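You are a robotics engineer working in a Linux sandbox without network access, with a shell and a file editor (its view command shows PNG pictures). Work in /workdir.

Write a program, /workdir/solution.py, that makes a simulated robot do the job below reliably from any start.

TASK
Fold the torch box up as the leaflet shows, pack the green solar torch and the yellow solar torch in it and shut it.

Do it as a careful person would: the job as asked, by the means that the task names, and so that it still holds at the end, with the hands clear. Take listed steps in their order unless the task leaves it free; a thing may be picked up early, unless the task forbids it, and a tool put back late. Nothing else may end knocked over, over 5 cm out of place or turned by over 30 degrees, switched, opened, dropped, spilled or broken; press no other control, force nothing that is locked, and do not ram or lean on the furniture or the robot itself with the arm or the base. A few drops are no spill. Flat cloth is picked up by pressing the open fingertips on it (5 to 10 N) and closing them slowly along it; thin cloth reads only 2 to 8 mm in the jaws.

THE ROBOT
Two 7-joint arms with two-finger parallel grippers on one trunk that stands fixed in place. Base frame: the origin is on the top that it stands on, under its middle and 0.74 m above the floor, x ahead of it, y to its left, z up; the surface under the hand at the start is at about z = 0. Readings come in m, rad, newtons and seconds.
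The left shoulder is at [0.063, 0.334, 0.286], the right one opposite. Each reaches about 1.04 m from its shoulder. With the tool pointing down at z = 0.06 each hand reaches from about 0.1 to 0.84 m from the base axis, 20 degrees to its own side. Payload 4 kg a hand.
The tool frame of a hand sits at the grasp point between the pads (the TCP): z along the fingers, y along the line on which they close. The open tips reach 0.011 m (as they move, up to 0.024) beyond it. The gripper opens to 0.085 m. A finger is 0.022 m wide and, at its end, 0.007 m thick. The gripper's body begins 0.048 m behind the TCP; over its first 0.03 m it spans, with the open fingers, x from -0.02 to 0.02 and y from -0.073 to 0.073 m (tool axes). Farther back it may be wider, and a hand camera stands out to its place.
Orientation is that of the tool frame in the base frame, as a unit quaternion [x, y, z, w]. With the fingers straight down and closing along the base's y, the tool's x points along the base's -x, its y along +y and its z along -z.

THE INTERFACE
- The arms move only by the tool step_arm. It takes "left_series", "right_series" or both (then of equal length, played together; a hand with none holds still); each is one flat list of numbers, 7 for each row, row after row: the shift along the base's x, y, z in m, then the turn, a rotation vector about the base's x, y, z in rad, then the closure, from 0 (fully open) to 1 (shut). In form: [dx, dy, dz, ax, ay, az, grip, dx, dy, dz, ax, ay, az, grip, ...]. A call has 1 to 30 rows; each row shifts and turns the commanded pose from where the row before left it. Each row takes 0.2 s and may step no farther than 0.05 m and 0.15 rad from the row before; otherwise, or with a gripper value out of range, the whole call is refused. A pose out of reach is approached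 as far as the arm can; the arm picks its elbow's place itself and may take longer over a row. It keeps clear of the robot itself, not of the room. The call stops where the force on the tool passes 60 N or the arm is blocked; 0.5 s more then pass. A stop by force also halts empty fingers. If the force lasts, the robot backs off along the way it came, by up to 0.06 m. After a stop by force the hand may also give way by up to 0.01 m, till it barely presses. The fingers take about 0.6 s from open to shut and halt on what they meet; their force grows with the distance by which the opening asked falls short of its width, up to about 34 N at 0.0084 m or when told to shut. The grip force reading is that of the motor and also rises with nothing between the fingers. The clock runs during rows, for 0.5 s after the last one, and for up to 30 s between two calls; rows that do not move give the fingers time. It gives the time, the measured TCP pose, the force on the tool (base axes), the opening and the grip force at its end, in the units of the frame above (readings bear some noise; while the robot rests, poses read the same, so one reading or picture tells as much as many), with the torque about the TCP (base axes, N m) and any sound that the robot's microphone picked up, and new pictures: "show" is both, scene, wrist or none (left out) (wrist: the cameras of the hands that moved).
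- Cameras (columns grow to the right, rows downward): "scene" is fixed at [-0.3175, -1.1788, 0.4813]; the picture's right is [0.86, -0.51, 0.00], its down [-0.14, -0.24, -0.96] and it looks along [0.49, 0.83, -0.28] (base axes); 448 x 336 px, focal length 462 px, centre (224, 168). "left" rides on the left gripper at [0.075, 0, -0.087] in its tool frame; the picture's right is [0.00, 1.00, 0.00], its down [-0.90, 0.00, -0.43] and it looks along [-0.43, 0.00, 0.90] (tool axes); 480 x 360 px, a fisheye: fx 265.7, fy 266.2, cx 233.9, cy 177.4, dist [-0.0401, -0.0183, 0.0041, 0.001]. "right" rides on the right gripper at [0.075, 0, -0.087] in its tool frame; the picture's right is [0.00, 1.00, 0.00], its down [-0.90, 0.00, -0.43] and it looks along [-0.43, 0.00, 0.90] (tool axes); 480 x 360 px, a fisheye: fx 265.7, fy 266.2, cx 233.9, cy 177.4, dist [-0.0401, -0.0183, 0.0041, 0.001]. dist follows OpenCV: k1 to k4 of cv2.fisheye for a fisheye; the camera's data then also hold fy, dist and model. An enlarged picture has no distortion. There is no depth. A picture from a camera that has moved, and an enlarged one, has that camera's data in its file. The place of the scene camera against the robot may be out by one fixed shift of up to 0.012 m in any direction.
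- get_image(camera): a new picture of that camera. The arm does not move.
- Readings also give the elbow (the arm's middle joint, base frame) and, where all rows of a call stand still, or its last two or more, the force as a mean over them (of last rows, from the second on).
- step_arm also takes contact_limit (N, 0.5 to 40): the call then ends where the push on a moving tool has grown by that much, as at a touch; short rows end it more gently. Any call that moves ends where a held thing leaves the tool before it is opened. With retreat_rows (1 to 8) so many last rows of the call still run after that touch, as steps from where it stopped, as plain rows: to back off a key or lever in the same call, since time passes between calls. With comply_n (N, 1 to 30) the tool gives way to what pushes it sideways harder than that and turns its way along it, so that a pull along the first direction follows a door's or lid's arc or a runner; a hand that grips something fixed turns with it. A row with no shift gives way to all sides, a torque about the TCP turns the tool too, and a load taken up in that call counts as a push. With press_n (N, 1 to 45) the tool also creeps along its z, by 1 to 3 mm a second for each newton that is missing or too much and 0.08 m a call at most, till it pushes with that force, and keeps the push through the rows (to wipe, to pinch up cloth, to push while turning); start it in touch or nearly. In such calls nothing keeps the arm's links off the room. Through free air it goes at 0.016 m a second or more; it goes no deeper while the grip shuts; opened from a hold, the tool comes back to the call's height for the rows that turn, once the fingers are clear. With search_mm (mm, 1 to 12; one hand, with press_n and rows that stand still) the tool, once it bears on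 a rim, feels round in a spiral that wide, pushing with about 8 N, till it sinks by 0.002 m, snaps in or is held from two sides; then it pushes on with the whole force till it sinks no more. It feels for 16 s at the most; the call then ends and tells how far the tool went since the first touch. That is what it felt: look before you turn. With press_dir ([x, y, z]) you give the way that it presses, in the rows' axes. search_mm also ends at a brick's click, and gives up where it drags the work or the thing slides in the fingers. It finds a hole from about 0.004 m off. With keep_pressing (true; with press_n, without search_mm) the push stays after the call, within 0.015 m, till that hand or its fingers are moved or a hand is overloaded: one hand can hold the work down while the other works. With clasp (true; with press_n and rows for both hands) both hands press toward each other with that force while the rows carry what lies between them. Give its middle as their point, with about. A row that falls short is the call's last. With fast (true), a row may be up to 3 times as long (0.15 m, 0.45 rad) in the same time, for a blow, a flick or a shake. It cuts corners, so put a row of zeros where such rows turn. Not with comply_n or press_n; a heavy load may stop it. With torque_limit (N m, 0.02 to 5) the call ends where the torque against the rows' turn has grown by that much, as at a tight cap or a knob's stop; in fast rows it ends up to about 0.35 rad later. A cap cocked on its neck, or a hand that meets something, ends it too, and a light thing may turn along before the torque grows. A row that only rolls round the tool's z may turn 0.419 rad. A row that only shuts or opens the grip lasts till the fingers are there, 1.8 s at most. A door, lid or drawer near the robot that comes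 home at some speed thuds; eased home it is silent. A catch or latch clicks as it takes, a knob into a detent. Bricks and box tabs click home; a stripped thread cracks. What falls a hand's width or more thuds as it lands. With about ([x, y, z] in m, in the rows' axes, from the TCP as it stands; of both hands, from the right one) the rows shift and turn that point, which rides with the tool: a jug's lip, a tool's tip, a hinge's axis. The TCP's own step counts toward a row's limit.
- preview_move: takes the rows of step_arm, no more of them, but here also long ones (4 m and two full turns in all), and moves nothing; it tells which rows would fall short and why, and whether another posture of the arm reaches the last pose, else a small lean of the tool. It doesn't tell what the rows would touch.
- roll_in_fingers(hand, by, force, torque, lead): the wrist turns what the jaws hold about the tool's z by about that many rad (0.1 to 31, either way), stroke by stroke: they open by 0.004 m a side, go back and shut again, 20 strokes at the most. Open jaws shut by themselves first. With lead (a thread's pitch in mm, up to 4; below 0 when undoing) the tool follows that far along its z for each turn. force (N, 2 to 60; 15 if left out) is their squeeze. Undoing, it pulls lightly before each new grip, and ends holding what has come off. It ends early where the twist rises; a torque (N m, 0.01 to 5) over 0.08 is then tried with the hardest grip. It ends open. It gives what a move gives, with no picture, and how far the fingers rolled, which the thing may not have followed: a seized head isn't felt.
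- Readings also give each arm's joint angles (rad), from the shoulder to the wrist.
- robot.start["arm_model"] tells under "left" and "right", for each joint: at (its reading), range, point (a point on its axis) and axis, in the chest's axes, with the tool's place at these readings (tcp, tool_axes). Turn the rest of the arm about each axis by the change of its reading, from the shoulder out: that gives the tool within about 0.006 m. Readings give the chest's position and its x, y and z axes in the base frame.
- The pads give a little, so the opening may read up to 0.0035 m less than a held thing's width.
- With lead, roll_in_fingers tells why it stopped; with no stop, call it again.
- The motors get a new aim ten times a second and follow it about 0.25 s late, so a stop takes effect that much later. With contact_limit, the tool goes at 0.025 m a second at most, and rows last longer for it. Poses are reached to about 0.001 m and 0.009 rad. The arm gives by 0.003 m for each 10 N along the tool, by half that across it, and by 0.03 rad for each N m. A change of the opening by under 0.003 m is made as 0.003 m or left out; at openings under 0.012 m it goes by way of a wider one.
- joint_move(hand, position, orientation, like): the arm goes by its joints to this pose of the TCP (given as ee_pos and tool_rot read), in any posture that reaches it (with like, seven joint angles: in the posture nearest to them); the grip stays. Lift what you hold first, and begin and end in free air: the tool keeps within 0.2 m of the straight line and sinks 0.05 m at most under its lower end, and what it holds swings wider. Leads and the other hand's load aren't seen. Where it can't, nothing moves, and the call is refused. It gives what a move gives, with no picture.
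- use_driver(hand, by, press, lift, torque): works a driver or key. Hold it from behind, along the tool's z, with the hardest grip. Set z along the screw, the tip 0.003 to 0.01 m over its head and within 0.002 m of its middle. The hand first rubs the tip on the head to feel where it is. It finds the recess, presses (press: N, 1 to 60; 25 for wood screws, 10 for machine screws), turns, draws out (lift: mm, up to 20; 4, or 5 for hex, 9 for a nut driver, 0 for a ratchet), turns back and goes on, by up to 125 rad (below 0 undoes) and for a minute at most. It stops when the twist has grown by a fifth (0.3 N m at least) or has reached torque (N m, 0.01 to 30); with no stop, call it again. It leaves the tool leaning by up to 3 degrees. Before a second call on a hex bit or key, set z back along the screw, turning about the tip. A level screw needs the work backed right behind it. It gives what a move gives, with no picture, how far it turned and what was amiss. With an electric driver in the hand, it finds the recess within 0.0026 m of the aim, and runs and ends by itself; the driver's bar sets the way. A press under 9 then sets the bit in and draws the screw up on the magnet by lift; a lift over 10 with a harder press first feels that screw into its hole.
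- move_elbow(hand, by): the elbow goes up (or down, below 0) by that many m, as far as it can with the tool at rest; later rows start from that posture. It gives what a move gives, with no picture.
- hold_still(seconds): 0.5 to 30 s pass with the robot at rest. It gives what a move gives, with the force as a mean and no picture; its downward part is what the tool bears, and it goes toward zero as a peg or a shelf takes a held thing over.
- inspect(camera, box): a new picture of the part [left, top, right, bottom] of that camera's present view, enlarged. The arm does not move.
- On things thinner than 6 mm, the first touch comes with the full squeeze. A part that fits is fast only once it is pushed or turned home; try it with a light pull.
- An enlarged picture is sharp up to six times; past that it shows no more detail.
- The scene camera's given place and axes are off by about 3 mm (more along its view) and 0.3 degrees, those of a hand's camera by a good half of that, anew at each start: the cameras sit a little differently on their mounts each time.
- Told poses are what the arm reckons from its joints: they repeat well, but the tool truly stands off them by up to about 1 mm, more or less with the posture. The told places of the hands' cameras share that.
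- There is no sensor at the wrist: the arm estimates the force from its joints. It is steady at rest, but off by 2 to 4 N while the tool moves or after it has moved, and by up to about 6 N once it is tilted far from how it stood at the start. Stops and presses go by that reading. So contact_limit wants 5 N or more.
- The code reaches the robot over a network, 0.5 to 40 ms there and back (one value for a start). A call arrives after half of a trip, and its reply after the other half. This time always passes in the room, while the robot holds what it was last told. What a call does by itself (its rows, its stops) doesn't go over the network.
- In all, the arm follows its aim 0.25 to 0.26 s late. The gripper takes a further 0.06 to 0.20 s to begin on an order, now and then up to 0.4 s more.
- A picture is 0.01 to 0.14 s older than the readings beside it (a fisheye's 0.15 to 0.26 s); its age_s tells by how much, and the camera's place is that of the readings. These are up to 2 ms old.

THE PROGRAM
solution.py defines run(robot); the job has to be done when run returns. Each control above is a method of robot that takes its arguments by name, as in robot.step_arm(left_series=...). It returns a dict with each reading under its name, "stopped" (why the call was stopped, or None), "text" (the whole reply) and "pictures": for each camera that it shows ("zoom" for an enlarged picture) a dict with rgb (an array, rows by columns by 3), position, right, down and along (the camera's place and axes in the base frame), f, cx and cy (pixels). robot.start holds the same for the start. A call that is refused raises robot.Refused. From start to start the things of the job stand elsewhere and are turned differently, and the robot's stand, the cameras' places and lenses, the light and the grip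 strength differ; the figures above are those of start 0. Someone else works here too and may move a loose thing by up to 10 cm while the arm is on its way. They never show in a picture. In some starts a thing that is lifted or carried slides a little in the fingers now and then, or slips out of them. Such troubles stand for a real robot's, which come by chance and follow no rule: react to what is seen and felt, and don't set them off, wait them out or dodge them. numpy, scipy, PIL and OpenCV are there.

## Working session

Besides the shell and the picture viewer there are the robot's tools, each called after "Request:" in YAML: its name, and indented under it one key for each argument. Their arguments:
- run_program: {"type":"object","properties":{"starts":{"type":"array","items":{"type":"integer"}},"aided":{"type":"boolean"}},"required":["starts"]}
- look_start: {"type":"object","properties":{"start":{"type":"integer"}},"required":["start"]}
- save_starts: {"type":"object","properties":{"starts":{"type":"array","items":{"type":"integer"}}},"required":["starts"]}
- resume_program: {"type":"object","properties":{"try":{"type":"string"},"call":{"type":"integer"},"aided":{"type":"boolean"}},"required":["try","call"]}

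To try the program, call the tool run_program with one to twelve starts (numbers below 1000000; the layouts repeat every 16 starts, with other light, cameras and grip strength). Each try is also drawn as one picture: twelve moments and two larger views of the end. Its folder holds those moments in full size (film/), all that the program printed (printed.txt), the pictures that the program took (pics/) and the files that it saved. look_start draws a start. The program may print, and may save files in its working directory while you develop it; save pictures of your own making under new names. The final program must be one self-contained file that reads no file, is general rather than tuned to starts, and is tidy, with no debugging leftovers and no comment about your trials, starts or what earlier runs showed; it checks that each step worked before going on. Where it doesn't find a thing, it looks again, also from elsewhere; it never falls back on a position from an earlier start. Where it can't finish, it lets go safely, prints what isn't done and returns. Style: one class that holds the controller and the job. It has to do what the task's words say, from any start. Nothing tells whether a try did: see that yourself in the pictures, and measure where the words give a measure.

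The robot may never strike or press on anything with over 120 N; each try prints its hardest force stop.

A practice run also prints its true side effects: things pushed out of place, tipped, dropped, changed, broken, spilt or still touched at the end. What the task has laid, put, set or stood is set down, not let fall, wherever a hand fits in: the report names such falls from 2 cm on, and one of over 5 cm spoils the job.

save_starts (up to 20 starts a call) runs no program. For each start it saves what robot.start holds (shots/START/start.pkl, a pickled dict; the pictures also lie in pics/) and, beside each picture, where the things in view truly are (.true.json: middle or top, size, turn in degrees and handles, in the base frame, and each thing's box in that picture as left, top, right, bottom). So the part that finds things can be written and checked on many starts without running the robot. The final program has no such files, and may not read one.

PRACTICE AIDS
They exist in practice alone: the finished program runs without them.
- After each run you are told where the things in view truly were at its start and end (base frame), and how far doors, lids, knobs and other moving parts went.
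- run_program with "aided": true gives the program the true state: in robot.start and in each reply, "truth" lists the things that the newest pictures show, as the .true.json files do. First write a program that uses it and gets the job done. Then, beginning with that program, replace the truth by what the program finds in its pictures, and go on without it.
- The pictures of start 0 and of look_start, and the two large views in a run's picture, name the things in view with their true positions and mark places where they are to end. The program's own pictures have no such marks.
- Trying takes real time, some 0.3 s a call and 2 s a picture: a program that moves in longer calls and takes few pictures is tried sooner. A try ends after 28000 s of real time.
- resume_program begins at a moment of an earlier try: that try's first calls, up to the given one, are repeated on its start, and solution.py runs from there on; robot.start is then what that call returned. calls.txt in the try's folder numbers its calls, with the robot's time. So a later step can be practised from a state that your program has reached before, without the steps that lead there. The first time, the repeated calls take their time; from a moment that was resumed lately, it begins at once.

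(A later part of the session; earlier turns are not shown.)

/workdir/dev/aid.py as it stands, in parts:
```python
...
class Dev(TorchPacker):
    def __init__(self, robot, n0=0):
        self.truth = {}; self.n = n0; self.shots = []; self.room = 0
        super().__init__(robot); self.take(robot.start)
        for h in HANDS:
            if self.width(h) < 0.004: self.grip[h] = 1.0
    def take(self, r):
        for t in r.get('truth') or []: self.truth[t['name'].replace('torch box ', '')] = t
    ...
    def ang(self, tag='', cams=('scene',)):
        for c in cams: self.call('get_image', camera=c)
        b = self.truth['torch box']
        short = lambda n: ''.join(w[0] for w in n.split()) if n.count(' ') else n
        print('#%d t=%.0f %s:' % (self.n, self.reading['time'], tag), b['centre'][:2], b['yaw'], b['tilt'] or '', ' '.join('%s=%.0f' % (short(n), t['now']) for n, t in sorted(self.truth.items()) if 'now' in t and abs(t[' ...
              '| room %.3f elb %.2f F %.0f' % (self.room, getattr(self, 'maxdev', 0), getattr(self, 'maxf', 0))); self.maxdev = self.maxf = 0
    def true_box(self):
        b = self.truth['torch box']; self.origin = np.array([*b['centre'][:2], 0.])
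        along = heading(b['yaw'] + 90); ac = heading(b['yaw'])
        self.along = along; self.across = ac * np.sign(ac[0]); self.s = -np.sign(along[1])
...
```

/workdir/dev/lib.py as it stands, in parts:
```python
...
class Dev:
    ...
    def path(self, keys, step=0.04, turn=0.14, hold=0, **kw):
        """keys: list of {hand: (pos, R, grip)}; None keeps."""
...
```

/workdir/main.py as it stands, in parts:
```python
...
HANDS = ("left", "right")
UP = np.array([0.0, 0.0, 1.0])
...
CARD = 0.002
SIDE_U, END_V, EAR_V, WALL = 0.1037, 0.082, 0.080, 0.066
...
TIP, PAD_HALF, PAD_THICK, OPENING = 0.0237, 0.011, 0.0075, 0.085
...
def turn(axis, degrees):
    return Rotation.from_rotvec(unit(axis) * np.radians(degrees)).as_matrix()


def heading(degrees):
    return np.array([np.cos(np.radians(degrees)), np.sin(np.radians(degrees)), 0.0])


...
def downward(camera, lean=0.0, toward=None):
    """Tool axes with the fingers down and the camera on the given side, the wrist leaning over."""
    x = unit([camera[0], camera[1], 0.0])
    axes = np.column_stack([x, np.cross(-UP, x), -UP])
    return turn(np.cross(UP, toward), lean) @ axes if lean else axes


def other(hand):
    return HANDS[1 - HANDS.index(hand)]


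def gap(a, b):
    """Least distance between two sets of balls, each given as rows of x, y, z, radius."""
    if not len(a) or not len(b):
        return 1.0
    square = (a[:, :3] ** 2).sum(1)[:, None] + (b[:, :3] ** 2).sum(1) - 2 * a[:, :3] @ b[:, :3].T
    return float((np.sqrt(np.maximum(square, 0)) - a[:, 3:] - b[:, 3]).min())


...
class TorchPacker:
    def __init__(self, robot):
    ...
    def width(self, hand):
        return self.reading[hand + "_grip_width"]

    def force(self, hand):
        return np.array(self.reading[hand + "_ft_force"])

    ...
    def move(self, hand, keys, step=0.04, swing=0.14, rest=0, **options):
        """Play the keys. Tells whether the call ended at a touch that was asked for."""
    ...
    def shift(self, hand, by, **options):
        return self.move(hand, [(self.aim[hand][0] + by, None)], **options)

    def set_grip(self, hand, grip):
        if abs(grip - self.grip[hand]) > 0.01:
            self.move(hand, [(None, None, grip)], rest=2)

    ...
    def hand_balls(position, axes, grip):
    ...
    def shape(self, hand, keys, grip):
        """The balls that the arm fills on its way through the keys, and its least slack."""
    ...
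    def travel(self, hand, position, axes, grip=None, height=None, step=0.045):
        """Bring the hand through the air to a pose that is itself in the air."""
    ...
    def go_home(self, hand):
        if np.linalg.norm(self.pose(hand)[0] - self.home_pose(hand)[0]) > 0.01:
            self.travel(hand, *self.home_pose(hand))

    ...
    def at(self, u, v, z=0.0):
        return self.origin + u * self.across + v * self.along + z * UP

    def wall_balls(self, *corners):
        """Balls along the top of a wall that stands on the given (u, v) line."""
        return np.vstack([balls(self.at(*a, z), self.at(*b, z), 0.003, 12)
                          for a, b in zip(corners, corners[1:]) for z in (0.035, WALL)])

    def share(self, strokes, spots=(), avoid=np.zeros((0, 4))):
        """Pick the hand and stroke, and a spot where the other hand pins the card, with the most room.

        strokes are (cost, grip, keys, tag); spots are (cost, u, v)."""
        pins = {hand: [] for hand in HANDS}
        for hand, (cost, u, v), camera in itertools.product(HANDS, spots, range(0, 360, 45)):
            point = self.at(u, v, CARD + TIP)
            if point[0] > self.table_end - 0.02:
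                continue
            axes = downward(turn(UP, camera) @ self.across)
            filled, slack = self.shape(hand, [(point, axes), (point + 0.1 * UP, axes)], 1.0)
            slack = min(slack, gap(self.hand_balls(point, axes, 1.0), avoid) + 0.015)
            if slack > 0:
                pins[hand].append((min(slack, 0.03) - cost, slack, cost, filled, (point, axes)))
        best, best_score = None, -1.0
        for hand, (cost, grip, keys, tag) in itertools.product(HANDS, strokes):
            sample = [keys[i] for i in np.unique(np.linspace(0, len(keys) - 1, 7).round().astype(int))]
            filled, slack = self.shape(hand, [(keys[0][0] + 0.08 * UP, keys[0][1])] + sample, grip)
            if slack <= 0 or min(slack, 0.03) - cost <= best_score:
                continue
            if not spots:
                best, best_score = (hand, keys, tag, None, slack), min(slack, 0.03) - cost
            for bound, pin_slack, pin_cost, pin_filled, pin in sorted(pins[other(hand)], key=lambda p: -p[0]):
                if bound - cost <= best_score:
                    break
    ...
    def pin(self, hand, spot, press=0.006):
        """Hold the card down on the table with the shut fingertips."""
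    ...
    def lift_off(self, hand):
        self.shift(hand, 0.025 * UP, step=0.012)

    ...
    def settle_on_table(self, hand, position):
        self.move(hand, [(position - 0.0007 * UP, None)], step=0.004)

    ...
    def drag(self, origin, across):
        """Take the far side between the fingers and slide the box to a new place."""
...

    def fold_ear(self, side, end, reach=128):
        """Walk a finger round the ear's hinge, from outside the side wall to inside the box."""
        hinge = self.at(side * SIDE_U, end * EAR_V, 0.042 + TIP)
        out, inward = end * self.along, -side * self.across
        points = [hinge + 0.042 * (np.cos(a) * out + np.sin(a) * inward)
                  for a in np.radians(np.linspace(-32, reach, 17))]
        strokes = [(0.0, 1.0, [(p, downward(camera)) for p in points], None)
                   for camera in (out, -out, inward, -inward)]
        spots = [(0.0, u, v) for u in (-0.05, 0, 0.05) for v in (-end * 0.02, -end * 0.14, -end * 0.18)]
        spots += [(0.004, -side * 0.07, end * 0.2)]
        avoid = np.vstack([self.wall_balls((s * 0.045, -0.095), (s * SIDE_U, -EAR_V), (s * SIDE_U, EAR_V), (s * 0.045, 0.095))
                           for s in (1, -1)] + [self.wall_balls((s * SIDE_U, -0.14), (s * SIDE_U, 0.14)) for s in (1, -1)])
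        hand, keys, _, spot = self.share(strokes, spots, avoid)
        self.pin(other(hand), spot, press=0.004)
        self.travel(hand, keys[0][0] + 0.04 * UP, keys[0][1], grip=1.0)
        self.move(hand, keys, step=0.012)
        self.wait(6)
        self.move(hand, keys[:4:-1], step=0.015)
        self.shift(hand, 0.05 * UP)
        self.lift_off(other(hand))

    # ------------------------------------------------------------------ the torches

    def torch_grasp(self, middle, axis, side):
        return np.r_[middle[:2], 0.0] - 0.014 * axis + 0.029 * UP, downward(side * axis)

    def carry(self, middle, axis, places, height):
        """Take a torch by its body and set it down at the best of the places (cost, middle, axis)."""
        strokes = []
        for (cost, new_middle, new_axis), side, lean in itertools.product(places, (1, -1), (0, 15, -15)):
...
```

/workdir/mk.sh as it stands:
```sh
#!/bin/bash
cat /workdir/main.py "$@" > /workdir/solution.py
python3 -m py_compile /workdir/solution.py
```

View /workdir/runs/015_start12/film.png

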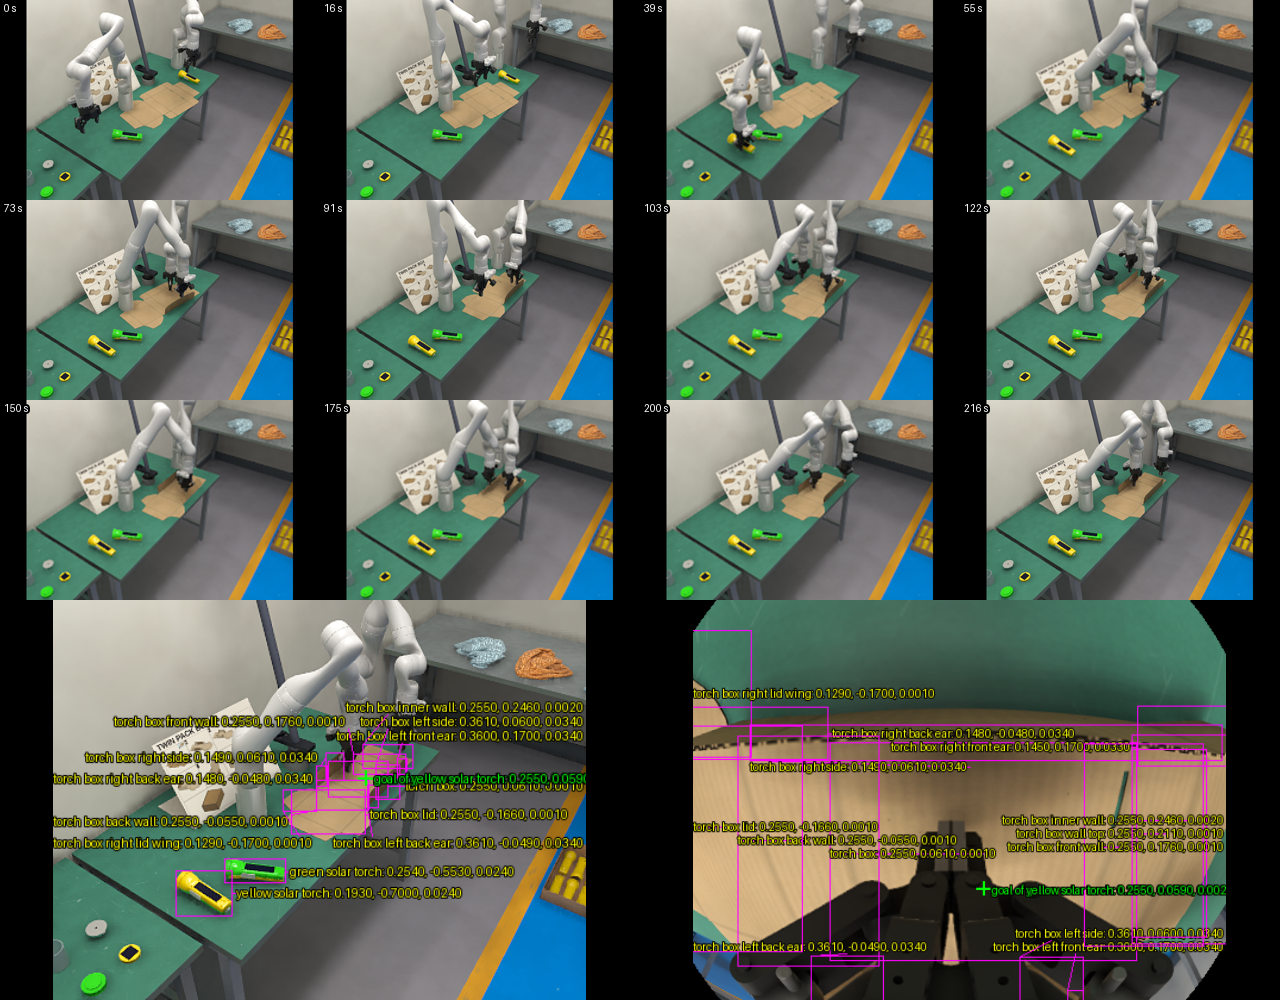

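```bash
cd /workdir && cat runs/015_start12/printed.txt; cat dev/lib.py; cat topdown.py; cat mont.py; nproc; free -g
```

```text
[0.065, -0.065, 0.065, 1.88, 0.003, 1.323, 0.002] [-0.232, -0.056, -0.209, 1.869, -0.016, 1.326, 0.024]
#5 t=16 start: [0.244, -0.089] 166.0   | room 0.000 elb 0.04 F 1
#16 t=43 parked: [0.244, -0.089] 166.0   | room 0.027 elb 0.08 F 4
#28 t=73 far side: [0.244, -0.09] 166.0  lbe=-7 lfe=-7 ls=86 | room 0.021 elb 0.03 F 16
#37 t=91 dragged: [0.254, 0.061] -180.0  lbe=-7 lfe=-7 ls=86 | room 0.038 elb 0.13 F 2
#48 t=122 near side: [0.255, 0.06] 180.0  lbe=-7 lfe=-7 ls=86 rbe=-9 rfe=-9 rs=87 | room 0.012 elb 0.13 F 17
#58 t=155 ear: [0.255, 0.061] 180.0  lbe=1 lfe=-7 ls=86 rbe=-9 rfe=-9 rs=87 | room 0.007 elb 0.02 F 12
#68 t=187 ear: [0.255, 0.06] 180.0  lbe=1 lfe=-7 ls=86 rbe=-3 rfe=-9 rs=87 | room 0.015 elb 0.07 F 12
#78 t=216 ear: [0.255, 0.061] 180.0  lbe=-1 ls=86 rbe=-3 rfe=-9 rs=87 wt=1 | room 0.021 elb 0.15 F 10
Traceback (most recent call last):
  File "solution.py", line 522, in run
    j.fold_ear(side, end); j.ang('ear'); j.true_box()
    ~~~~~~~~~~^^^^^^^^^^^
  File "solution.py", line 437, in fold_ear
    hand, keys, _, spot = self.share(strokes, spots, avoid)
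                          ~~~~~~~~~~^^^^^^^^^^^^^^^^^^^^^^^
  File "solution.py", line 332, in share
    raise Trouble("the hands cannot reach the work together")
<run_path>.Trouble: the hands cannot reach the work together
import numpy as np, cv2, pickle
from scipy.spatial.transform import Rotation as Rot
np.set_printoptions(precision=4, suppress=True, linewidth=200)
HANDS = ('left', 'right')
def unit(v):
    v = np.asarray(v, float); return v / np.linalg.norm(v)
def rot(axis, deg):
    return Rot.from_rotvec(unit(axis) * np.radians(deg)).as_matrix()
def frame(z, x):
    z = unit(z); x = np.asarray(x, float); x = unit(x - z * (x @ z))
    return np.column_stack([x, np.cross(z, x), z])
def down(yaw=0):
    return rot([0, 0, 1], yaw) @ np.diag([-1., 1, -1])
def project(c, P):
    d = P - c['position']; x = d @ c['right']; y = d @ c['down']; z = d @ c['along']
    if c.get('model') == 'fisheye':
        r = np.hypot(x, y) + 1e-12; th = np.arctan2(r, z); k = c['dist']
        td = th * (1 + k[0] * th**2 + k[1] * th**4 + k[2] * th**6 + k[3] * th**8)
        u = c['cx'] + c['f'] * td * x / r; v = c['cy'] + c['fy'] * td * y / r; bad = th > 1.1
    else:
        u = c['cx'] + c['f'] * x / z; v = c['cy'] + c['f'] * y / z; bad = z <= 0.01
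    return np.where(bad, -1e4, u), np.where(bad, -1e4, v)
class Dev:
    def __init__(self, robot):
        self.robot = robot; self.r = robot.start; self.truth = {}; self.n = 0
        self.cmd = {}; self.grip = {}
        for h in HANDS:
            self.sync(h); self.grip[h] = 0.0 if self.r[h + '_grip_width'] > 0.08 else 1.0
        self.note(self.r)
    def note(self, r):
        self.n += 1
        if 'left_ee_pos' in r: self.r = r
        for t in r.get('truth') or []: self.truth[t['name'].replace('torch box ', '')] = t
        return r
    def pose(self, h):
        return np.array(self.r[h + '_ee_pos']), Rot.from_quat(self.r[h + '_tool_rot']).as_matrix()
    def sync(self, h): self.cmd[h] = self.pose(h)
    def F(self, h): return np.array(self.r[h + '_ft_force'])
    def path(self, keys, step=0.04, turn=0.14, hold=0, **kw):
        """keys: list of {hand: (pos, R, grip)}; None keeps."""
        hands = [h for h in HANDS if any(h in k for k in keys)]
        rows = {h: [] for h in hands}; cur = {h: (*self.cmd[h], self.grip[h]) for h in hands}
        for k in keys:
            n = 1; d = {}
            for h in hands:
                p0, R0, g0 = cur[h]; t = list(k.get(h, ())) + [None] * 3
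                p1 = p0 if t[0] is None else np.array(t[0], float); R1 = R0 if t[1] is None else t[1]; g1 = g0 if t[2] is None else t[2]
                rv = Rot.from_matrix(R1 @ R0.T).as_rotvec(); d[h] = (p1 - p0, rv, g0, g1); cur[h] = (p1, R1, g1)
                n = max(n, int(np.ceil(np.linalg.norm(p1 - p0) / k.get('step', step) - 1e-6)), int(np.ceil(np.linalg.norm(rv) / k.get('turn', turn) - 1e-6)), k.get('rows', 1))
            for h in hands:
                dp, rv, g0, g1 = d[h]
                rows[h] += [[*(dp / n), *(rv / n), g0 + (g1 - g0) * (i + 1) / n] for i in range(n)]
        for h in hands: rows[h] += [[0] * 6 + [cur[h][2]]] * hold
        N = len(rows[hands[0]]); show = kw.pop('show', None)
        for i in range(0, N, 30):
            a = {h + '_series': [float(x) for row in rows[h][i:i + 30] for x in row] for h in hands}
            if show and i + 30 >= N: a['show'] = show
            r = self.note(self.robot.step_arm(**a, **kw))
            if r['stopped']:
                print('  STOP', r['stopped'])
                for h in hands: self.sync(h); self.grip[h] = rows[h][min(i + 29, N - 1)][6]
                return r
        for h in hands:
            self.cmd[h] = cur[h][:2]; self.grip[h] = cur[h][2]
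            if 'press_n' in kw or 'comply_n' in kw: self.sync(h)
            e = np.linalg.norm(self.pose(h)[0] - self.cmd[h][0])
            if e > 0.007: print('  OFF', h, self.pose(h)[0] - self.cmd[h][0], [l for l in r['text'].split('\n') if not l.startswith(('left_', 'right_', 'chest', 'time', 'left joints', 'right joints'))])
        return r
    def go(self, h, p=None, R=None, g=None, **kw): return self.path([{h: (p, R, g)}], **kw)
    def by(self, h, d, **kw): return self.go(h, self.cmd[h][0] + np.array(d), **kw)
    def pic(self, cam): return self.note(self.robot.get_image(camera=cam))['pictures'][cam]
    def zoom(self, cam, box): return self.note(self.robot.inspect(camera=cam, box=[int(np.clip(b,0,m)) for b,m in zip(box,(448,336)*2 if cam=='scene' else (480,360)*2)]))['pictures']['zoom']
    def say(self, tag, h=None):
        print(tag, 't=%.1f' % self.r['time'], *[f"| {k[0]} p={self.pose(k)[0]} F={self.F(k)} w={self.r[k+'_grip_width']}" for k in ([h] if h else HANDS)])
    def angles(self):
        b = self.truth.get('torch box')
        print('   box', b and (b['centre'], b['yaw'], b['tilt']), {n: t['now'] for n, t in self.truth.items() if 'now' in t and abs(t['now']) > 0.4})
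    def boxframe(self):
        b = self.truth['torch box']; return np.array([*b['centre'][:2], 0.]), rot([0, 0, 1], b['yaw'])
class Arm:
    def __init__(self, start, h):
        m = start['arm_model'][h]; self.at = np.array(m['at']); self.range = np.array(m['range'])
        off = np.array(start['chest position']); self.point = np.array(m['point']) + off; self.axis = np.array(m['axis'])
        self.axis /= np.linalg.norm(self.axis, axis=1)[:, None]
        self.tcp = np.array(m['tcp']) + off; self.tool = np.array(m['tool_axes']).T
    def fk(self, q):
        R = np.eye(3); t = np.zeros(3); pts = []; axs = []
        for p, a, d in zip(self.point, self.axis, q - self.at):
            pw = R @ p + t; aw = R @ a; pts.append(pw); axs.append(aw)
            K = np.array([[0, -aw[2], aw[1]], [aw[2], 0, -aw[0]], [-aw[1], aw[0], 0]]); Q = np.eye(3) + np.sin(d) * K + (1 - np.cos(d)) * K @ K
            R = Q @ R; t = Q @ (t - pw) + pw
        return R @ self.tcp + t, R @ self.tool, np.array(pts), np.array(axs)
    def ik(self, p, R, q, n=60):
        q = np.array(q, float)
        for i in range(n):
            p0, R0, pts, axs = self.fk(q)
            e = np.r_[p - p0, 0.3 * Rot.from_matrix(R @ R0.T).as_rotvec()]
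            J = np.vstack([np.cross(axs, p0 - pts).T, 0.3 * axs.T]); Ji = J.T @ np.linalg.inv(J @ J.T + 1e-4 * np.eye(6))
            z = np.zeros(7); z[2] = -0.3 * q[2]
            dq = Ji @ e + (np.eye(7) - Ji @ J) @ z
            q = np.clip(q + dq * min(1, 0.4 / (np.abs(dq).max() + 1e-9)), self.range[:, 0], self.range[:, 1])
            if np.abs(dq).max() < 1e-3: break
        return q, np.linalg.norm(e)
    def seed(self, p, R):
        az = np.arctan2(p[1] - self.point[0][1], p[0] - self.point[0][0]); best = None
        for j7 in (-2, 0, 2):
            q, e = self.ik(p, R, [az * np.sign(self.axis[0][2]), 0.3, 0, 1.7, 0, 1.1, j7])
            if best is None or e < best[1] - 1e-3: best = (q, e)
        return best
def aim(psi, tilt=0, toward=0):
    """camera azimuth psi; the wrist leans by tilt toward azimuth toward"""
    t = np.radians(toward); return rot([-np.sin(t), np.cos(t), 0], tilt) @ down(psi + 180)
def jmove(d, h, p, R):
    q, e = Arm(d.robot.start, h).seed(np.array(p), R)
    r = d.note(d.robot.joint_move(hand=h, position=list(map(float, p)), orientation=Rot.from_matrix(R).as_quat().tolist(), like=q.tolist()))
    d.sync(h); d.cmd[h] = (np.array(p, float), R); return r
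def extra(r): return [l for l in r['text'].split('\n') if not l.startswith(('left_', 'right_', 'chest', 'time', 'left joints', 'right joints'))]
def preview(d, h, keys):
    p0, R0 = d.cmd[h]; rows = []
    for p, R in keys:
        rows += [*(np.array(p) - p0), *Rot.from_matrix(R @ R0.T).as_rotvec(), d.grip[h]]; p0, R0 = np.array(p), R
    return d.robot.preview_move(**{h + '_series': [float(x) for x in rows]})['text']
import pickle, numpy as np, cv2, json
def project(c,P):
    d=P-c['position']; x=d@c['right']; y=d@c['down']; z=d@c['along']
    if c.get('model')=='fisheye':
        r=np.hypot(x,y)+1e-12; th=np.arctan2(r,z); k=c['dist']
        td=th*(1+k[0]*th**2+k[1]*th**4+k[2]*th**6+k[3]*th**8)
        u=c['cx']+c['f']*td*x/r; v=c['cy']+c['fy']*td*y/r
        bad=th>1.1
    else:
        u=c['cx']+c['f']*x/z; v=c['cy']+c['f']*y/z; bad=z<=0.01
    return np.where(bad,-1e4,u),np.where(bad,-1e4,v)
if __name__=='__main__':
  res=0.003
  xs=np.arange(0.7,-0.5,-res); ys=np.arange(0.8,-0.8,-res)
  X,Y=np.meshgrid(xs,ys,indexing='ij'); P=np.stack([X,Y,0*X],-1)
  ims=[]
  for i in range(16):
    s=pickle.load(open(f'shots/{i}/start.pkl','rb'))
    c=s['pictures']['scene']; u,v=project(c,P)
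    im=cv2.remap(c['rgb'][:,:,::-1],u.astype('f4'),v.astype('f4'),cv2.INTER_LINEAR)
    px=lambda x,y:(int((0.8-y)/res),int((0.7-x)/res))
    for x in np.arange(-0.4,0.7,0.2):
        cv2.line(im,px(x,0.8),px(x,0.76),(255,255,255),1); cv2.putText(im,'%.1f'%x,px(x,0.75),0,0.35,(255,255,255))
    for p in [(0,0),(0.06,0.33),(0.06,-0.33)]: cv2.circle(im,px(*p),int(0.047/res),(0,0,255),1)
    cv2.putText(im,str(i),(480,25),0,0.8,(0,0,255),2)
    ims.append(im)
  cv2.imwrite('a.png',np.vstack([np.hstack(ims[r*4:r*4+4]) for r in range(4)]))
import sys, cv2, numpy as np
# usage: mont.py out cols scale files...
out=sys.argv[1]; cols=int(sys.argv[2]); sc=float(sys.argv[3]); fs=sys.argv[4:]
ims=[]
for f in fs:
    im=cv2.imread(f); im=cv2.resize(im,(int(480*sc),int(360*sc)),interpolation=cv2.INTER_CUBIC if sc>1 else cv2.INTER_AREA)
    cv2.putText(im,f.split('/')[-1][:-4],(4,14),0,0.45,(0,0,255),1)
    ims.append(im)
while len(ims)%cols: ims.append(np.zeros_like(ims[0]))
cv2.imwrite(out,np.vstack([np.hstack(ims[i:i+cols]) for i in range(0,len(ims),cols)]))
2
               total        used        free      shared  buff/cache   available
Mem:               3           0           3           0           0           3
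Swap:              0           0           0
```

```bash
cd /workdir && python3 - <<'E'
import re
s=open('main.py').read()
a=s.index('    def fold_ear('); b=s.index('    # ------------------------------------------------------------------ the torches')
s=s[:a]+'''    def fold_ear(self, side, end, reach):
        """Take an ear between the fingers and turn it about its crease into the box."""
        hinge = self.at(side * SIDE_U, end * EAR_V, 0.046 + TIP)
        ways = [np.cos(a) * end * self.along - np.sin(a) * side * self.across
                for a in np.radians(np.linspace(-4, reach, 19))]
        strokes = [(0.0, 0.85, [(hinge + 0.036 * way, downward(facing * way)) for way in ways], None)
                   for facing in (1, -1)]
        hand, keys, _, _ = self.share(strokes)
        self.go_home(other(hand))
        self.travel(hand, keys[0][0] + 0.04 * UP, keys[0][1], grip=0.55)
        self.move(hand, keys[:1], step=0.015)
        self.move(hand, [(None, None, 0.75), (None, None, 0.9), (None, None, 1.0)], rest=3)
        self.move(hand, keys[1:])
        self.wait(7)
        self.move(hand, keys[:10:-1])
        self.set_grip(hand, 0.75)
        self.shift(hand, 0.04 * UP, step=0.02)

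'''+s[b:]
open('main.py','w').write(s)
s=open('dev/aid.py').read()
s=s.replace("        super().__init__(robot); self.take(robot.start)","""        if 'arm_model' not in robot.start:
            print('no arm model in start'); robot.start['arm_model'] = {h: {'point': [[0.063, sg * 0.334, 0]]} for h, sg in zip(HANDS, (1, -1))}
        super().__init__(robot); self.take(robot.start)""")
open('dev/aid.py','w').write(s)
E
cat > dev/t2.py <<'E'
def run(robot):
    j = Dev(robot, 48); j.true_box(); j.table_end = 0.39
    w = j.wait
    def wait(s): w(s); j.ang('  held')
    j.wait = wait
    for end in (1, -1):
        for side in (1, -1):
            j.fold_ear(side, end, 140 if end > 0 else 132); j.ang('ear'); j.true_box()
    for h in HANDS: j.go_home(h)
    j.ang('end')
E
./mk.sh dev/aid.py dev/t2.py
```

```text
(no output)
```

Request:
resume_program:
  try: "runs/015_start12"
  call: 48
  aided: true

```text
start 12: the program ran to its end; ended at 231 s after 45 calls; force stops 0; side effects: none; picture: runs/016_start12/film.png
truly, at the start (base frame, m): torch box middle [0.244, -0.089, 0.001], turned 166.0 degrees; green solar torch middle [0.254, -0.553, 0.024], turned 120.0 degrees; torch box inside top [0.244, -0.091, 0.002], turned 166.0 degrees; yellow solar torch middle [0.245, 0.199, 0.024], turned 86.0 degrees; torch box left front ear middle [0.403, -0.016, 0.001], turned to -0.0 degrees (shut 90.0, open 0.0); torch box left side middle [0.377, -0.122, 0.001], turned to -0.0 degrees (shut 90.0, open 0.0); torch box front wall middle [0.272, 0.023, 0.001], turned to -0.0 degrees (shut 90.0, open 0.0); torch box wall top middle [0.28, 0.057, 0.001], turned to -0.0 degrees (shut 90.0, open 0.0); solar lid middle [0.167, -0.95, 0.005],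 turned 90.0 degrees; torch box inner wall middle [0.288, 0.091, 0.001], turned to -0.0 degrees (shut 90.0, open 0.0); torch box left back ear middle [0.351, -0.228, 0.001], turned to 0.0 degrees (shut 90.0, open 0.0); torch box back wall middle [0.217, -0.201, 0.001], turned to -0.0 degrees (shut 90.0, open 0.0); mirror cone middle [0.037, -0.95, 0.009], turned 90.0 degrees; torch box right front ear middle [0.138, 0.049, 0.001], turned to -0.0 degrees (shut 90.0, open 0.0); torch box right side middle [0.112, -0.057, 0.001], turned to -0.0 degrees (shut 90.0, open 0.0); torch box left lid wing middle [0.312, -0.344, 0.001], turned to 0.0 degrees (shut 90.0, open 0.0)
truly, at the end (base frame, m): torch box middle [0.258, 0.061, 0.001], turned 178.0 degrees; green solar torch middle [0.254, -0.553, 0.024], turned 120.0 degrees; torch box inside top [0.258, 0.06, 0.002], turned 178.0 degrees; yellow solar torch middle [0.193, -0.7, 0.024], turned 90.0 degrees; torch box lid flap middle [0.248, -0.273, 0.001], turned to 0.1 degrees (shut 90.0, open 0.0); torch box inner wall middle [0.263, 0.246, 0.001], turned to -0.0 degrees (shut 90.0, open 0.0); torch box left front ear middle [0.337, 0.145, 0.035], turned to 77.2 degrees (shut 90.0, open 0.0); torch box wall top middle [0.262, 0.212, 0.001], turned to -0.0 degrees (shut 90.0, open 0.0); torch box left lid wing middle [0.377, -0.173, 0.001], turned to 0.1 degrees (shut 90.0, open 0.0); torch box front wall middle [0.261, 0.176, 0.001], turned to 0.2 degrees (shut 90.0, open 0.0); torch box lid middle [0.251, -0.166, 0.001], turned to 0.1 degrees (shut 90.0, open 0.0); torch box right front ear middle [0.184, 0.15, 0.035], turned to 76.5 degrees (shut 90.0, open 0.0); torch box left side middle [0.363, 0.058, 0.034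], turned to 87.0 degrees (shut 90.0, open 0.0); torch box right lid wing middle [0.125, -0.166, 0.001], turned to 0.2 degrees (shut 90.0, open 0.0); torch box left back ear middle [0.331, -0.026, 0.035], turned to 80.7 degrees (shut 90.0, open 0.0); torch box back wall middle [0.254, -0.054, 0.001], turned to -0.2 degrees (shut 90.0, open 0.0)
truly, parts that move: torch box left front ear turns from 90 (shut) to 0 (open) degrees: -0 at the start, -19.6 to 131.5 on the way, 77.2 at the end; torch box left side turns from 90 (shut) to 0 (open) degrees: -0 at the start, -0 to 146.6 on the way, 87 at the end; torch box front wall turns from 90 (shut) to 0 (open) degrees: -0 at the start, -0 to 0.3 on the way, 0.2 at the end; torch box wall top turns from 90 (shut) to 0 (open) degrees: -0 at the start, -0 to -0 on the way, -0 at the end; torch box inner wall turns from 90 (shut) to 0 (open) degrees: -0 at the start, -0 to -0 on the way, -0 at the end; torch box left back ear turns from 90 (shut) to 0 (open) degrees: 0 at the start, -19.5 to 137.4 on the way, 80.7 at the end; torch box back wall turns from 90 (shut) to 0 (open) degrees: -0 at the start, -0.5 to 0.1 on the way, -0.2 at the end; torch box right front ear turns from 90 (shut) to 0 (open) degrees: -0 at the start, -22.2 to 130.3 on the way, 76.5 at the end
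#55 t=148   held: [0.258, 0.063] 178.0  lbe=137 lfe=-7 ls=90 rbe=-9 rfe=-9 rs=86 | room 0.030 elb 0.13 F 3
#59 t=152 ear: [0.259, 0.064] 178.0  lbe=81 lfe=-7 ls=87 rbe=-9 rfe=-9 rs=86 | room 0.030 elb 0.08 F 2
#65 t=172   held: [0.258, 0.066] 179.0  lbe=81 lfe=-7 ls=86 rbe=139 rfe=-9 rs=90 | room 0.026 elb 0.16 F 2
#69 t=176 ear: [0.258, 0.066] 179.0  lbe=81 lfe=-7 ls=86 rbe=82 rfe=-9 rs=87 | room 0.026 elb 0.08 F 2
#76 t=196   held: [0.259, 0.064] 180.0  lbe=81 lfe=132 ls=90 rbe=82 rfe=-9 rs=87 | room 0.024 elb 0.13 F 5
#80 t=201 ear: [0.259, 0.064] 180.0  lbe=81 lfe=77 ls=87 rbe=82 rfe=-9 rs=87 | room 0.024 elb 0.05 F 3
#87 t=223   held: [0.258, 0.061] 178.0  lbe=81 lfe=77 ls=87 rbe=82 rfe=130 rs=90 | room 0.035 elb 0.10 F 2
#91 t=227 ear: [0.258, 0.061] 178.0  lbe=81 lfe=77 ls=87 rbe=82 rfe=76 rs=88 | room 0.035 elb 0.03 F 2
#93 t=231 end: [0.258, 0.061] 178.0  lbe=81 lfe=77 ls=87 rbe=82 rfe=76 rs=88 | room 0.035 elb 0.00 F 1
```

```bash
cd /workdir
python3 - <<'E'
s=open('main.py').read()
a=s.index('        pins = {hand: [] for hand in HANDS}'); b=s.index('        best, best_score = None, -1.0')
s=s[:a]+'''        pins = {hand: [] for hand in HANDS}
        leans = [(0, UP)] + [(25, turn(UP, way) @ self.across) for way in range(0, 360, 45)]
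        for hand, (cost, u, v), camera, lean in itertools.product(HANDS, spots, range(0, 360, 90), leans):
            if self.at(u, v)[0] > self.table_end - 0.02:
                continue
            axes = downward(turn(UP, camera) @ self.across, *lean)
            point = self.at(u, v, CARD + abs(axes[2, :2]) @ [PAD_HALF, PAD_THICK]) - TIP * axes[:, 2]
            filled, slack = self.shape(hand, [(point, axes), (point + 0.1 * UP, axes)], 1.0)
            slack = min(slack, gap(self.hand_balls(point, axes, 1.0), avoid) + 0.015)
            cost += 0.0001 * lean[0]
            if slack > 0:
                pins[hand].append((min(slack, 0.03) - cost, slack, cost, filled, (point, axes)))
'''+s[b:]
s=s.replace('''    # ------------------------------------------------------------------ the torches
''','''    def chain_point(self, u, root, roll, reach):
        """A point on the outer face of the inner wall, for given angles of the front wall and the roll."""
        def way(degrees):
            return -np.cos(np.radians(degrees)) * self.along + np.sin(np.radians(degrees)) * UP
        return (self.at(u, -END_V, CARD / 2) + WALL * way(root) + 0.005 * way(root + roll / 2)
                + reach * way(root + roll) + CARD / 2 * way(root + roll - 90))

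    def front_strokes(self, u, facing):
        def key(point, lean, opening, offset):
            axes = downward(facing * self.across, lean, -self.along)
            ahead = np.sign(axes[:, 1] @ self.along) * axes[:, 1]
            return point - offset * ahead - tip_reach(opening) * axes[:, 2], axes, 1 - opening / OPENING

        def nose(point, lean=0.0, opening=0.0):
            return key(point, lean, opening, opening / 2 + PAD_THICK)

        def heel(z, lean, opening):
            return key(self.at(u, -END_V - CARD / 2, z), lean, opening, -opening / 2)

        lift = [nose(self.chain_point(u, 0, 0, 0.072))]
        lift += [nose(self.chain_point(u, root, roll, 0.061) - sink * UP) for root, roll, sink in
                 ((0, 0, 0), (0, 5, 0.0008), (0, 10, 0.0015), (0, 15, 0.0015), (2, 21, 0.0015), (6, 26, 0.0015),
                  (11, 32, 0.002), (16, 38, 0.002), (21, 43, 0.002), (26, 48, 0.002), (31, 51, 0.002))]
        back = lift[:6:-1] + [nose(self.at(u, -0.225, 0.062)), nose(self.at(u, -0.215, 0.03), 30)]
        push = [nose(self.chain_point(u, root, roll, 0.012), 30) for root, roll in
                ((18, 42), (28, 45), (38, 45), (48, 45), (58, 45), (68, 42), (78, 40), (86, 38), (93, 38))]
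        again = push[:2:-1] + [nose(self.at(u, -0.16, 0.06), 30), nose(self.at(u, -0.16, 0.095), 30, 0.045)]
        roll = [nose(self.chain_point(u, root, roll, 0.04), 30, 0.045) for root, roll in
                ((54, 25), (62, 35), (70, 45), (75, 58), (80, 70))]
        roll += [heel(0.054, 30, 0.045), heel(0.052, 15, 0.045), heel(0.046, 0, 0.045), heel(0.032, 0, 0.04),
                 heel(0.024, 0, 0.03), heel(0.02, 0, 0.02), heel(0.02, 0, 0.012)]
        return lift, back + push, again + roll

    def roll_front_wall(self):
        strokes = []
        for u, facing in itertools.product((0, 0.02, -0.02), (1, -1)):
            parts = self.front_strokes(u, facing)
            strokes.append((0.05 * abs(u), 1.0, sum(parts, []), parts))
        spots = [(0.02 * v, u, v) for u in (0, -0.03, 0.03) for v in (0.02, 0.04, 0.055)]
        avoid = np.vstack([self.wall_balls((s * 0.045, -0.09), (s * SIDE_U, -EAR_V), (s * SIDE_U, EAR_V), (s * 0.045, 0.09))
                           for s in (1, -1)])
        hand, _, (lift, push, roll), spot = self.share(strokes, spots, avoid)
        self.pin(other(hand), spot, press=0.007)
        self.travel(hand, lift[0][0] + 0.008 * UP, lift[0][1], grip=1.0)
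        self.settle_on_table(hand, lift[0][0])
        self.move(hand, lift[1:2], step=0.003)
        self.move(hand, lift[2:], step=0.01)
        self.wait(3)
        self.move(hand, push, step=0.015)
        self.wait(7)
        self.move(hand, roll, step=0.012, swing=0.07)
        self.wait(1)
        self.set_grip(hand, 1.0)
        self.wait(1)
        self.set_grip(hand, 0.7)
        self.shift(hand, 0.065 * UP, step=0.02)
        self.lift_off(other(hand))

    # ------------------------------------------------------------------ the torches
''')
s=s.replace('''def other(hand):''','''def tip_reach(opening):
    """How far the fingertips stand out beyond the TCP."""
    return TIP + 0.93 * (np.sqrt(0.0568 ** 2 - (opening / 2 - 0.0052) ** 2) - 0.0566)


def other(hand):''')
s=s.replace("np.linspace(0, len(keys) - 1, 7)","np.linspace(0, len(keys) - 1, 12)")
open('main.py','w').write(s)
s=open('dev/aid.py').read()
s=s.replace("    def true_box(self):","""    def trace(self, every=3, cams=('scene',)):
        \"\"\"split long slow moves and print the angles on the way\"\"\"
        move = self.move
        def traced(hand, keys, step=0.04, **k):
            if len(keys) <= every or step > 0.02: return move(hand, keys, step=step, **k)
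            for i in range(0, len(keys), every):
                r = move(hand, keys[i:i + every], step=step, **k)
                self.ang('    %d F=%s w=%.1f' % (i + every, self.force(hand).round(), self.width(hand) * 1000), cams)
                if r: return r
            return False
        self.move = traced
    def true_box(self):""")
open('dev/aid.py','w').write(s)
E
cat > dev/t3.py <<'E'
def run(robot):
    j = Dev(robot, 93); j.true_box(); j.table_end = 0.39
    j.drag(np.array([0.265, -0.01, 0]), heading(0)); j.ang('dragged'); j.true_box()
    w = j.wait
    def wait(s): w(s); j.ang('  held')
    j.wait = wait; j.trace()
    j.roll_front_wall(); j.ang('rolled')
    for h in HANDS: j.go_home(h)
    j.ang('end')
E
./mk.sh dev/aid.py dev/t3.py
```

```text
(no output)
```

Request:
resume_program:
  try: "runs/016_start12"
  call: 93
  aided: true

```text
start 12: the program crashed; ended at 245 s after 8 calls; force stops 0; side effects: none; picture: runs/017_start12/film.png
truly, at the start (base frame, m): torch box middle [0.244, -0.089, 0.001], turned 166.0 degrees; green solar torch middle [0.254, -0.553, 0.024], turned 120.0 degrees; torch box inside top [0.244, -0.091, 0.002], turned 166.0 degrees; yellow solar torch middle [0.245, 0.199, 0.024], turned 86.0 degrees; torch box left front ear middle [0.403, -0.016, 0.001], turned to -0.0 degrees (shut 90.0, open 0.0); torch box left side middle [0.377, -0.122, 0.001], turned to -0.0 degrees (shut 90.0, open 0.0); torch box front wall middle [0.272, 0.023, 0.001], turned to -0.0 degrees (shut 90.0, open 0.0); torch box wall top middle [0.28, 0.057, 0.001], turned to -0.0 degrees (shut 90.0, open 0.0); solar lid middle [0.167, -0.95, 0.005], turned 90.0 degrees; torch box inner wall middle [0.288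, 0.091, 0.001], turned to -0.0 degrees (shut 90.0, open 0.0); torch box left back ear middle [0.351, -0.228, 0.001], turned to 0.0 degrees (shut 90.0, open 0.0); torch box back wall middle [0.217, -0.201, 0.001], turned to -0.0 degrees (shut 90.0, open 0.0); mirror cone middle [0.037, -0.95, 0.009], turned 90.0 degrees; torch box right front ear middle [0.138, 0.049, 0.001], turned to -0.0 degrees (shut 90.0, open 0.0); torch box right side middle [0.112, -0.057, 0.001], turned to -0.0 degrees (shut 90.0, open 0.0); torch box left lid wing middle [0.312, -0.344, 0.001], turned to 0.0 degrees (shut 90.0, open 0.0)
truly, at the end (base frame, m): torch box middle [0.265, -0.009, 0.001], turned -180.0 degrees; green solar torch middle [0.254, -0.553, 0.024], turned 120.0 degrees; torch box inside top [0.265, -0.01, 0.002], turned -180.0 degrees; yellow solar torch middle [0.193, -0.7, 0.024], turned 90.0 degrees; torch box left side middle [0.37, -0.009, 0.034], turned to 87.2 degrees (shut 90.0, open 0.0); torch box left back ear middle [0.341, -0.094, 0.035], turned to 80.7 degrees (shut 90.0, open 0.0); torch box left front ear middle [0.341, 0.077, 0.035], turned to 77.1 degrees (shut 90.0, open 0.0); torch box back wall middle [0.265, -0.124, 0.001], turned to 0.0 degrees (shut 90.0, open 0.0); torch box front wall middle [0.265, 0.106, 0.001], turned to 0.1 degrees (shut 90.0, open 0.0); torch box right back ear middle [0.189, -0.093, 0.035], turned to 81.6 degrees (shut 90.0, open 0.0); torch box right front ear middle [0.189, 0.077, 0.035], turned to 76.4 degrees (shut 90.0, open 0.0); torch box wall top middle [0.265, 0.141, 0.001], turned to -0.0 degrees (shut 90.0, open 0.0); torch box right side middle [0.16, -0.009, 0.034], turned to 87.6 degrees (shut 90.0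, open 0.0); torch box inner wall middle [0.265, 0.176, 0.001], turned to -0.0 degrees (shut 90.0, open 0.0); torch box lid flap middle [0.265, -0.343, 0.001], turned to 0.1 degrees (shut 90.0, open 0.0); torch box left lid wing middle [0.391, -0.24, 0.001], turned to 0.1 degrees (shut 90.0, open 0.0)
truly, parts that move: torch box left front ear turns from 90 (shut) to 0 (open) degrees: -0 at the start, -6.9 to 131.5 on the way, 77.1 at the end; torch box left side turns from 90 (shut) to 0 (open) degrees: -0 at the start, -0 to 90.2 on the way, 87.2 at the end; torch box front wall turns from 90 (shut) to 0 (open) degrees: -0 at the start, -0 to 0.3 on the way, 0.1 at the end; torch box wall top turns from 90 (shut) to 0 (open) degrees: -0 at the start, -0 to -0 on the way, -0 at the end; torch box inner wall turns from 90 (shut) to 0 (open) degrees: -0 at the start, -0 to -0 on the way, -0 at the end; torch box left back ear turns from 90 (shut) to 0 (open) degrees: 0 at the start, -6.9 to 137.4 on the way, 80.7 at the end; torch box back wall turns from 90 (shut) to 0 (open) degrees: -0 at the start, -0.3 to -0 on the way, 0 at the end; torch box right front ear turns from 90 (shut) to 0 (open) degrees: -0 at the start, -8.7 to 130.3 on the way, 76.4 at the end
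#101 t=245 dragged: [0.265, -0.009] -180.0  lbe=81 lfe=77 ls=87 rbe=82 rfe=76 rs=88 | room 0.039 elb 0.10 F 2
Traceback (most recent call last):
  File "solution.py", line 592, in run
    j.roll_front_wall(); j.ang('rolled')
    ~~~~~~~~~~~~~~~~~^^
  File "solution.py", line 491, in roll_front_wall
    hand, _, (lift, push, roll), spot = self.share(strokes, spots, avoid)
                                        ~~~~~~~~~~^^^^^^^^^^^^^^^^^^^^^^^
  File "solution.py", line 339, in share
    raise Trouble("the hands cannot reach the work together")
<run_path>.Trouble: the hands cannot reach the work together
```

```bash
cd /workdir && cat > dev/off.py <<'E'
import pickle, sys, time
sys.path.insert(0,'/workdir')
from main import *
np.set_printoptions(precision=3, suppress=True, linewidth=200)
class Fake:
    def __init__(s, n): s.start = pickle.load(open(f'/workdir/shots/{n}/start.pkl','rb'))
class Done(Exception): pass
class Off(TorchPacker):
    def __init__(s, n=12): super().__init__(Fake(n))
    def put(s, x, y, yaw=0, sg=1):
        s.origin=np.array([x,y,0.]); s.across=heading(yaw); s.along=heading(yaw-90*sg)
    def share(s,*a,**k):
        s.args=(a,k); s.res=super().share(*a,**k); raise Done
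    def tryit(s, f, *a):
        try: f(*a)
        except Done: return s.room
        except Trouble: return -1
E
cat > /tmp/a.py <<'E'
import sys; sys.path.insert(0,'/workdir/dev')
from off import *
j=Off(); j.put(0.265,-0.01)
t=time.time(); print(j.tryit(j.roll_front_wall), time.time()-t)
for u in (0,0.02):
  for facing in (1,-1):
    parts=j.front_strokes(u,facing)
    for h in HANDS:
        print(u,facing,h,[np.array([j.shape(h,[k],1.0)[1] for k in p[::3]]) for p in parts], j.shape(h,sum(parts,[]),1.0)[1])
E
python3 /tmp/a.py
```

```text
-1 1.5545220375061035
0 1 left [array([-0.015, -0.009,  0.007,  0.029]), array([ 0.038,  0.022, -0.03 , -0.028, -0.015, -0.002]), array([-0.002, -0.015, -0.03 , -0.016, -0.006,  0.028,  0.018])] -0.03499826515645374
0 1 right [array([0.07 , 0.069, 0.073, 0.076]), array([ 0.075,  0.075, -0.018,  0.035,  0.042,  0.051]), array([0.051, 0.042, 0.027, 0.032, 0.05 , 0.044, 0.04 ])] -0.01772108697433661
0 -1 left [array([-0.015, -0.009,  0.007,  0.029]), array([ 0.038,  0.022, -0.03 , -0.028, -0.015, -0.002]), array([-0.002, -0.015, -0.03 , -0.016, -0.006,  0.028,  0.018])] -1.0
0 -1 right [array([0.07 , 0.069, 0.073, 0.076]), array([ 0.075,  0.075, -0.018,  0.035,  0.042,  0.051]), array([0.051, 0.042, 0.027, 0.032, 0.05 , 0.044, 0.04 ])] -0.01772108697433661
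0.02 1 left [array([-0.01 , -0.004,  0.01 ,  0.031]), array([ 0.039,  0.025, -0.011, -0.009,  0.003,  0.015]), array([ 0.015,  0.003, -0.01 ,  0.002,  0.012,  0.03 ,  0.021])] -0.015261725443602825
0.02 1 right [array([0.072, 0.071, 0.075, 0.077]), array([ 0.077,  0.077, -0.024,  0.033,  0.041,  0.05 ]), array([0.05 , 0.041, 0.024, 0.031, 0.049, 0.046, 0.042])] -0.023527001639211953
0.02 -1 left [array([-0.01 , -0.004,  0.01 ,  0.031]), array([ 0.039,  0.025, -0.011, -0.009,  0.003,  0.015]), array([ 0.015,  0.003, -0.01 ,  0.002,  0.012,  0.03 ,  0.021])] -1.0
0.02 -1 right [array([0.072, 0.071, 0.075, 0.077]), array([ 0.077,  0.077, -0.024,  0.033,  0.041,  0.05 ]), array([0.05 , 0.041, 0.024, 0.031, 0.049, 0.046, 0.042])] -0.023527001639211953
```

```bash
cd /workdir && cat > /tmp/a.py <<'E'
import sys; sys.path.insert(0,'/workdir/dev')
from off import *
j=Off()
for x in (0.235,0.265):
  for yaw in (0,-12):
    out=[]
    for y in (-0.03,-0.06,-0.09,-0.12,-0.16,-0.2,0.1,0.2):
        j.put(x,y,yaw); r=j.tryit(j.roll_front_wall); out.append('%.2f:%.3f%s'%(y,r,j.res[0][0] if r>0 else ''))
    print(x,yaw,out)
E
python3 /tmp/a.py
```

```text
0.235 0 ['-0.03:-1.000', '-0.06:-1.000', '-0.09:-1.000', '-0.12:-1.000', '-0.16:0.008l', '-0.20:0.009l', '0.10:-1.000', '0.20:-1.000']
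0.235 -12 ['-0.03:0.009r', '-0.06:0.007r', '-0.09:0.006l', '-0.12:0.010l', '-0.16:0.017l', '-0.20:0.018l', '0.10:-1.000', '0.20:-1.000']
0.265 0 ['-0.03:-1.000', '-0.06:-1.000', '-0.09:0.001l', '-0.12:0.006l', '-0.16:0.012l', '-0.20:0.012l', '0.10:-1.000', '0.20:-1.000']
0.265 -12 ['-0.03:0.004l', '-0.06:0.008l', '-0.09:0.011l', '-0.12:0.016l', '-0.16:0.021l', '-0.20:0.021l', '0.10:-1.000', '0.20:-1.000']
```

```bash
cd /workdir && python3 - <<'E'
s=open('main.py').read()
s=s.replace('''    def front_strokes(self, u, facing):
        def key(point, lean, opening, offset):
            axes = downward(facing * self.across, lean, -self.along)
''','''    def front_strokes(self, u, facing, sway):
        def key(point, lean, opening, offset):
            axes = downward(facing * self.across, lean, -self.along)
            if point[2] > 0.015 and (lean or opening):
                axes = turn(axes[:, 1] * np.sign(np.cross(axes[:, 1], UP) @ self.across), sway) @ axes
''')
s=s.replace('''        for u, facing in itertools.product((0, 0.02, -0.02), (1, -1)):
            parts = self.front_strokes(u, facing)
            strokes.append((0.05 * abs(u), 1.0, sum(parts, []), parts))''','''        for u, facing, sway in itertools.product((0, 0.02, -0.02), (1, -1), (0, 12, 24)):
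            parts = self.front_strokes(u, facing, sway)
            strokes.append((0.05 * abs(u) + 0.0002 * sway, 1.0, sum(parts, []), parts))''')
open('main.py','w').write(s)
E
cat > /tmp/a.py <<'E'
import sys; sys.path.insert(0,'/workdir/dev')
from off import *
j=Off()
for x in (0.22,0.24,0.265):
  for yaw in (0,-12):
    out=[]
    for y in (0,-0.03,-0.06,-0.09,-0.12,-0.16,-0.2):
        j.put(x,y,yaw); r=j.tryit(j.roll_front_wall); out.append('%.2f:%.3f%s'%(y,r,j.res[0][0] if r>0 else ''))
    print(x,yaw,out)
j.put(0.265,-0.09); j.tryit(j.roll_front_wall); print(j.res[3], j.res[1][-1])
E
python3 /tmp/a.py
```

```text
0.22 0 ['0.00:-1.000', '-0.03:0.004r', '-0.06:0.010r', '-0.09:0.009r', '-0.12:0.008r', '-0.16:0.009r', '-0.20:0.014l']
0.22 -12 ['0.00:0.010r', '-0.03:0.016r', '-0.06:0.019r', '-0.09:0.019r', '-0.12:0.019r', '-0.16:0.015l', '-0.20:0.018l']
0.24 0 ['0.00:-1.000', '-0.03:0.002r', '-0.06:0.002r', '-0.09:0.007r', '-0.12:0.006r', '-0.16:0.009l', '-0.20:0.016l']
0.24 -12 ['0.00:0.002r', '-0.03:0.012r', '-0.06:0.017r', '-0.09:0.019r', '-0.12:0.011l', '-0.16:0.018l', '-0.20:0.018l']
0.265 0 ['0.00:-1.000', '-0.03:-1.000', '-0.06:-1.000', '-0.09:0.001l', '-0.12:0.006l', '-0.16:0.012l', '-0.20:0.020l']
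0.265 -12 ['0.00:0.001l', '-0.03:0.011r', '-0.06:0.019r', '-0.09:0.011l', '-0.12:0.016l', '-0.16:0.021l', '-0.20:0.021l']
(array([ 0.295, -0.145,  0.026]), array([[-0., -1., -0.],
       [-1.,  0., -0.],
       [ 0.,  0., -1.]])) (array([ 0.285, -0.013,  0.044]), array([[ 1.,  0.,  0.],
       [ 0., -1.,  0.],
       [ 0.,  0., -1.]]), 0.8588235294117648)
```

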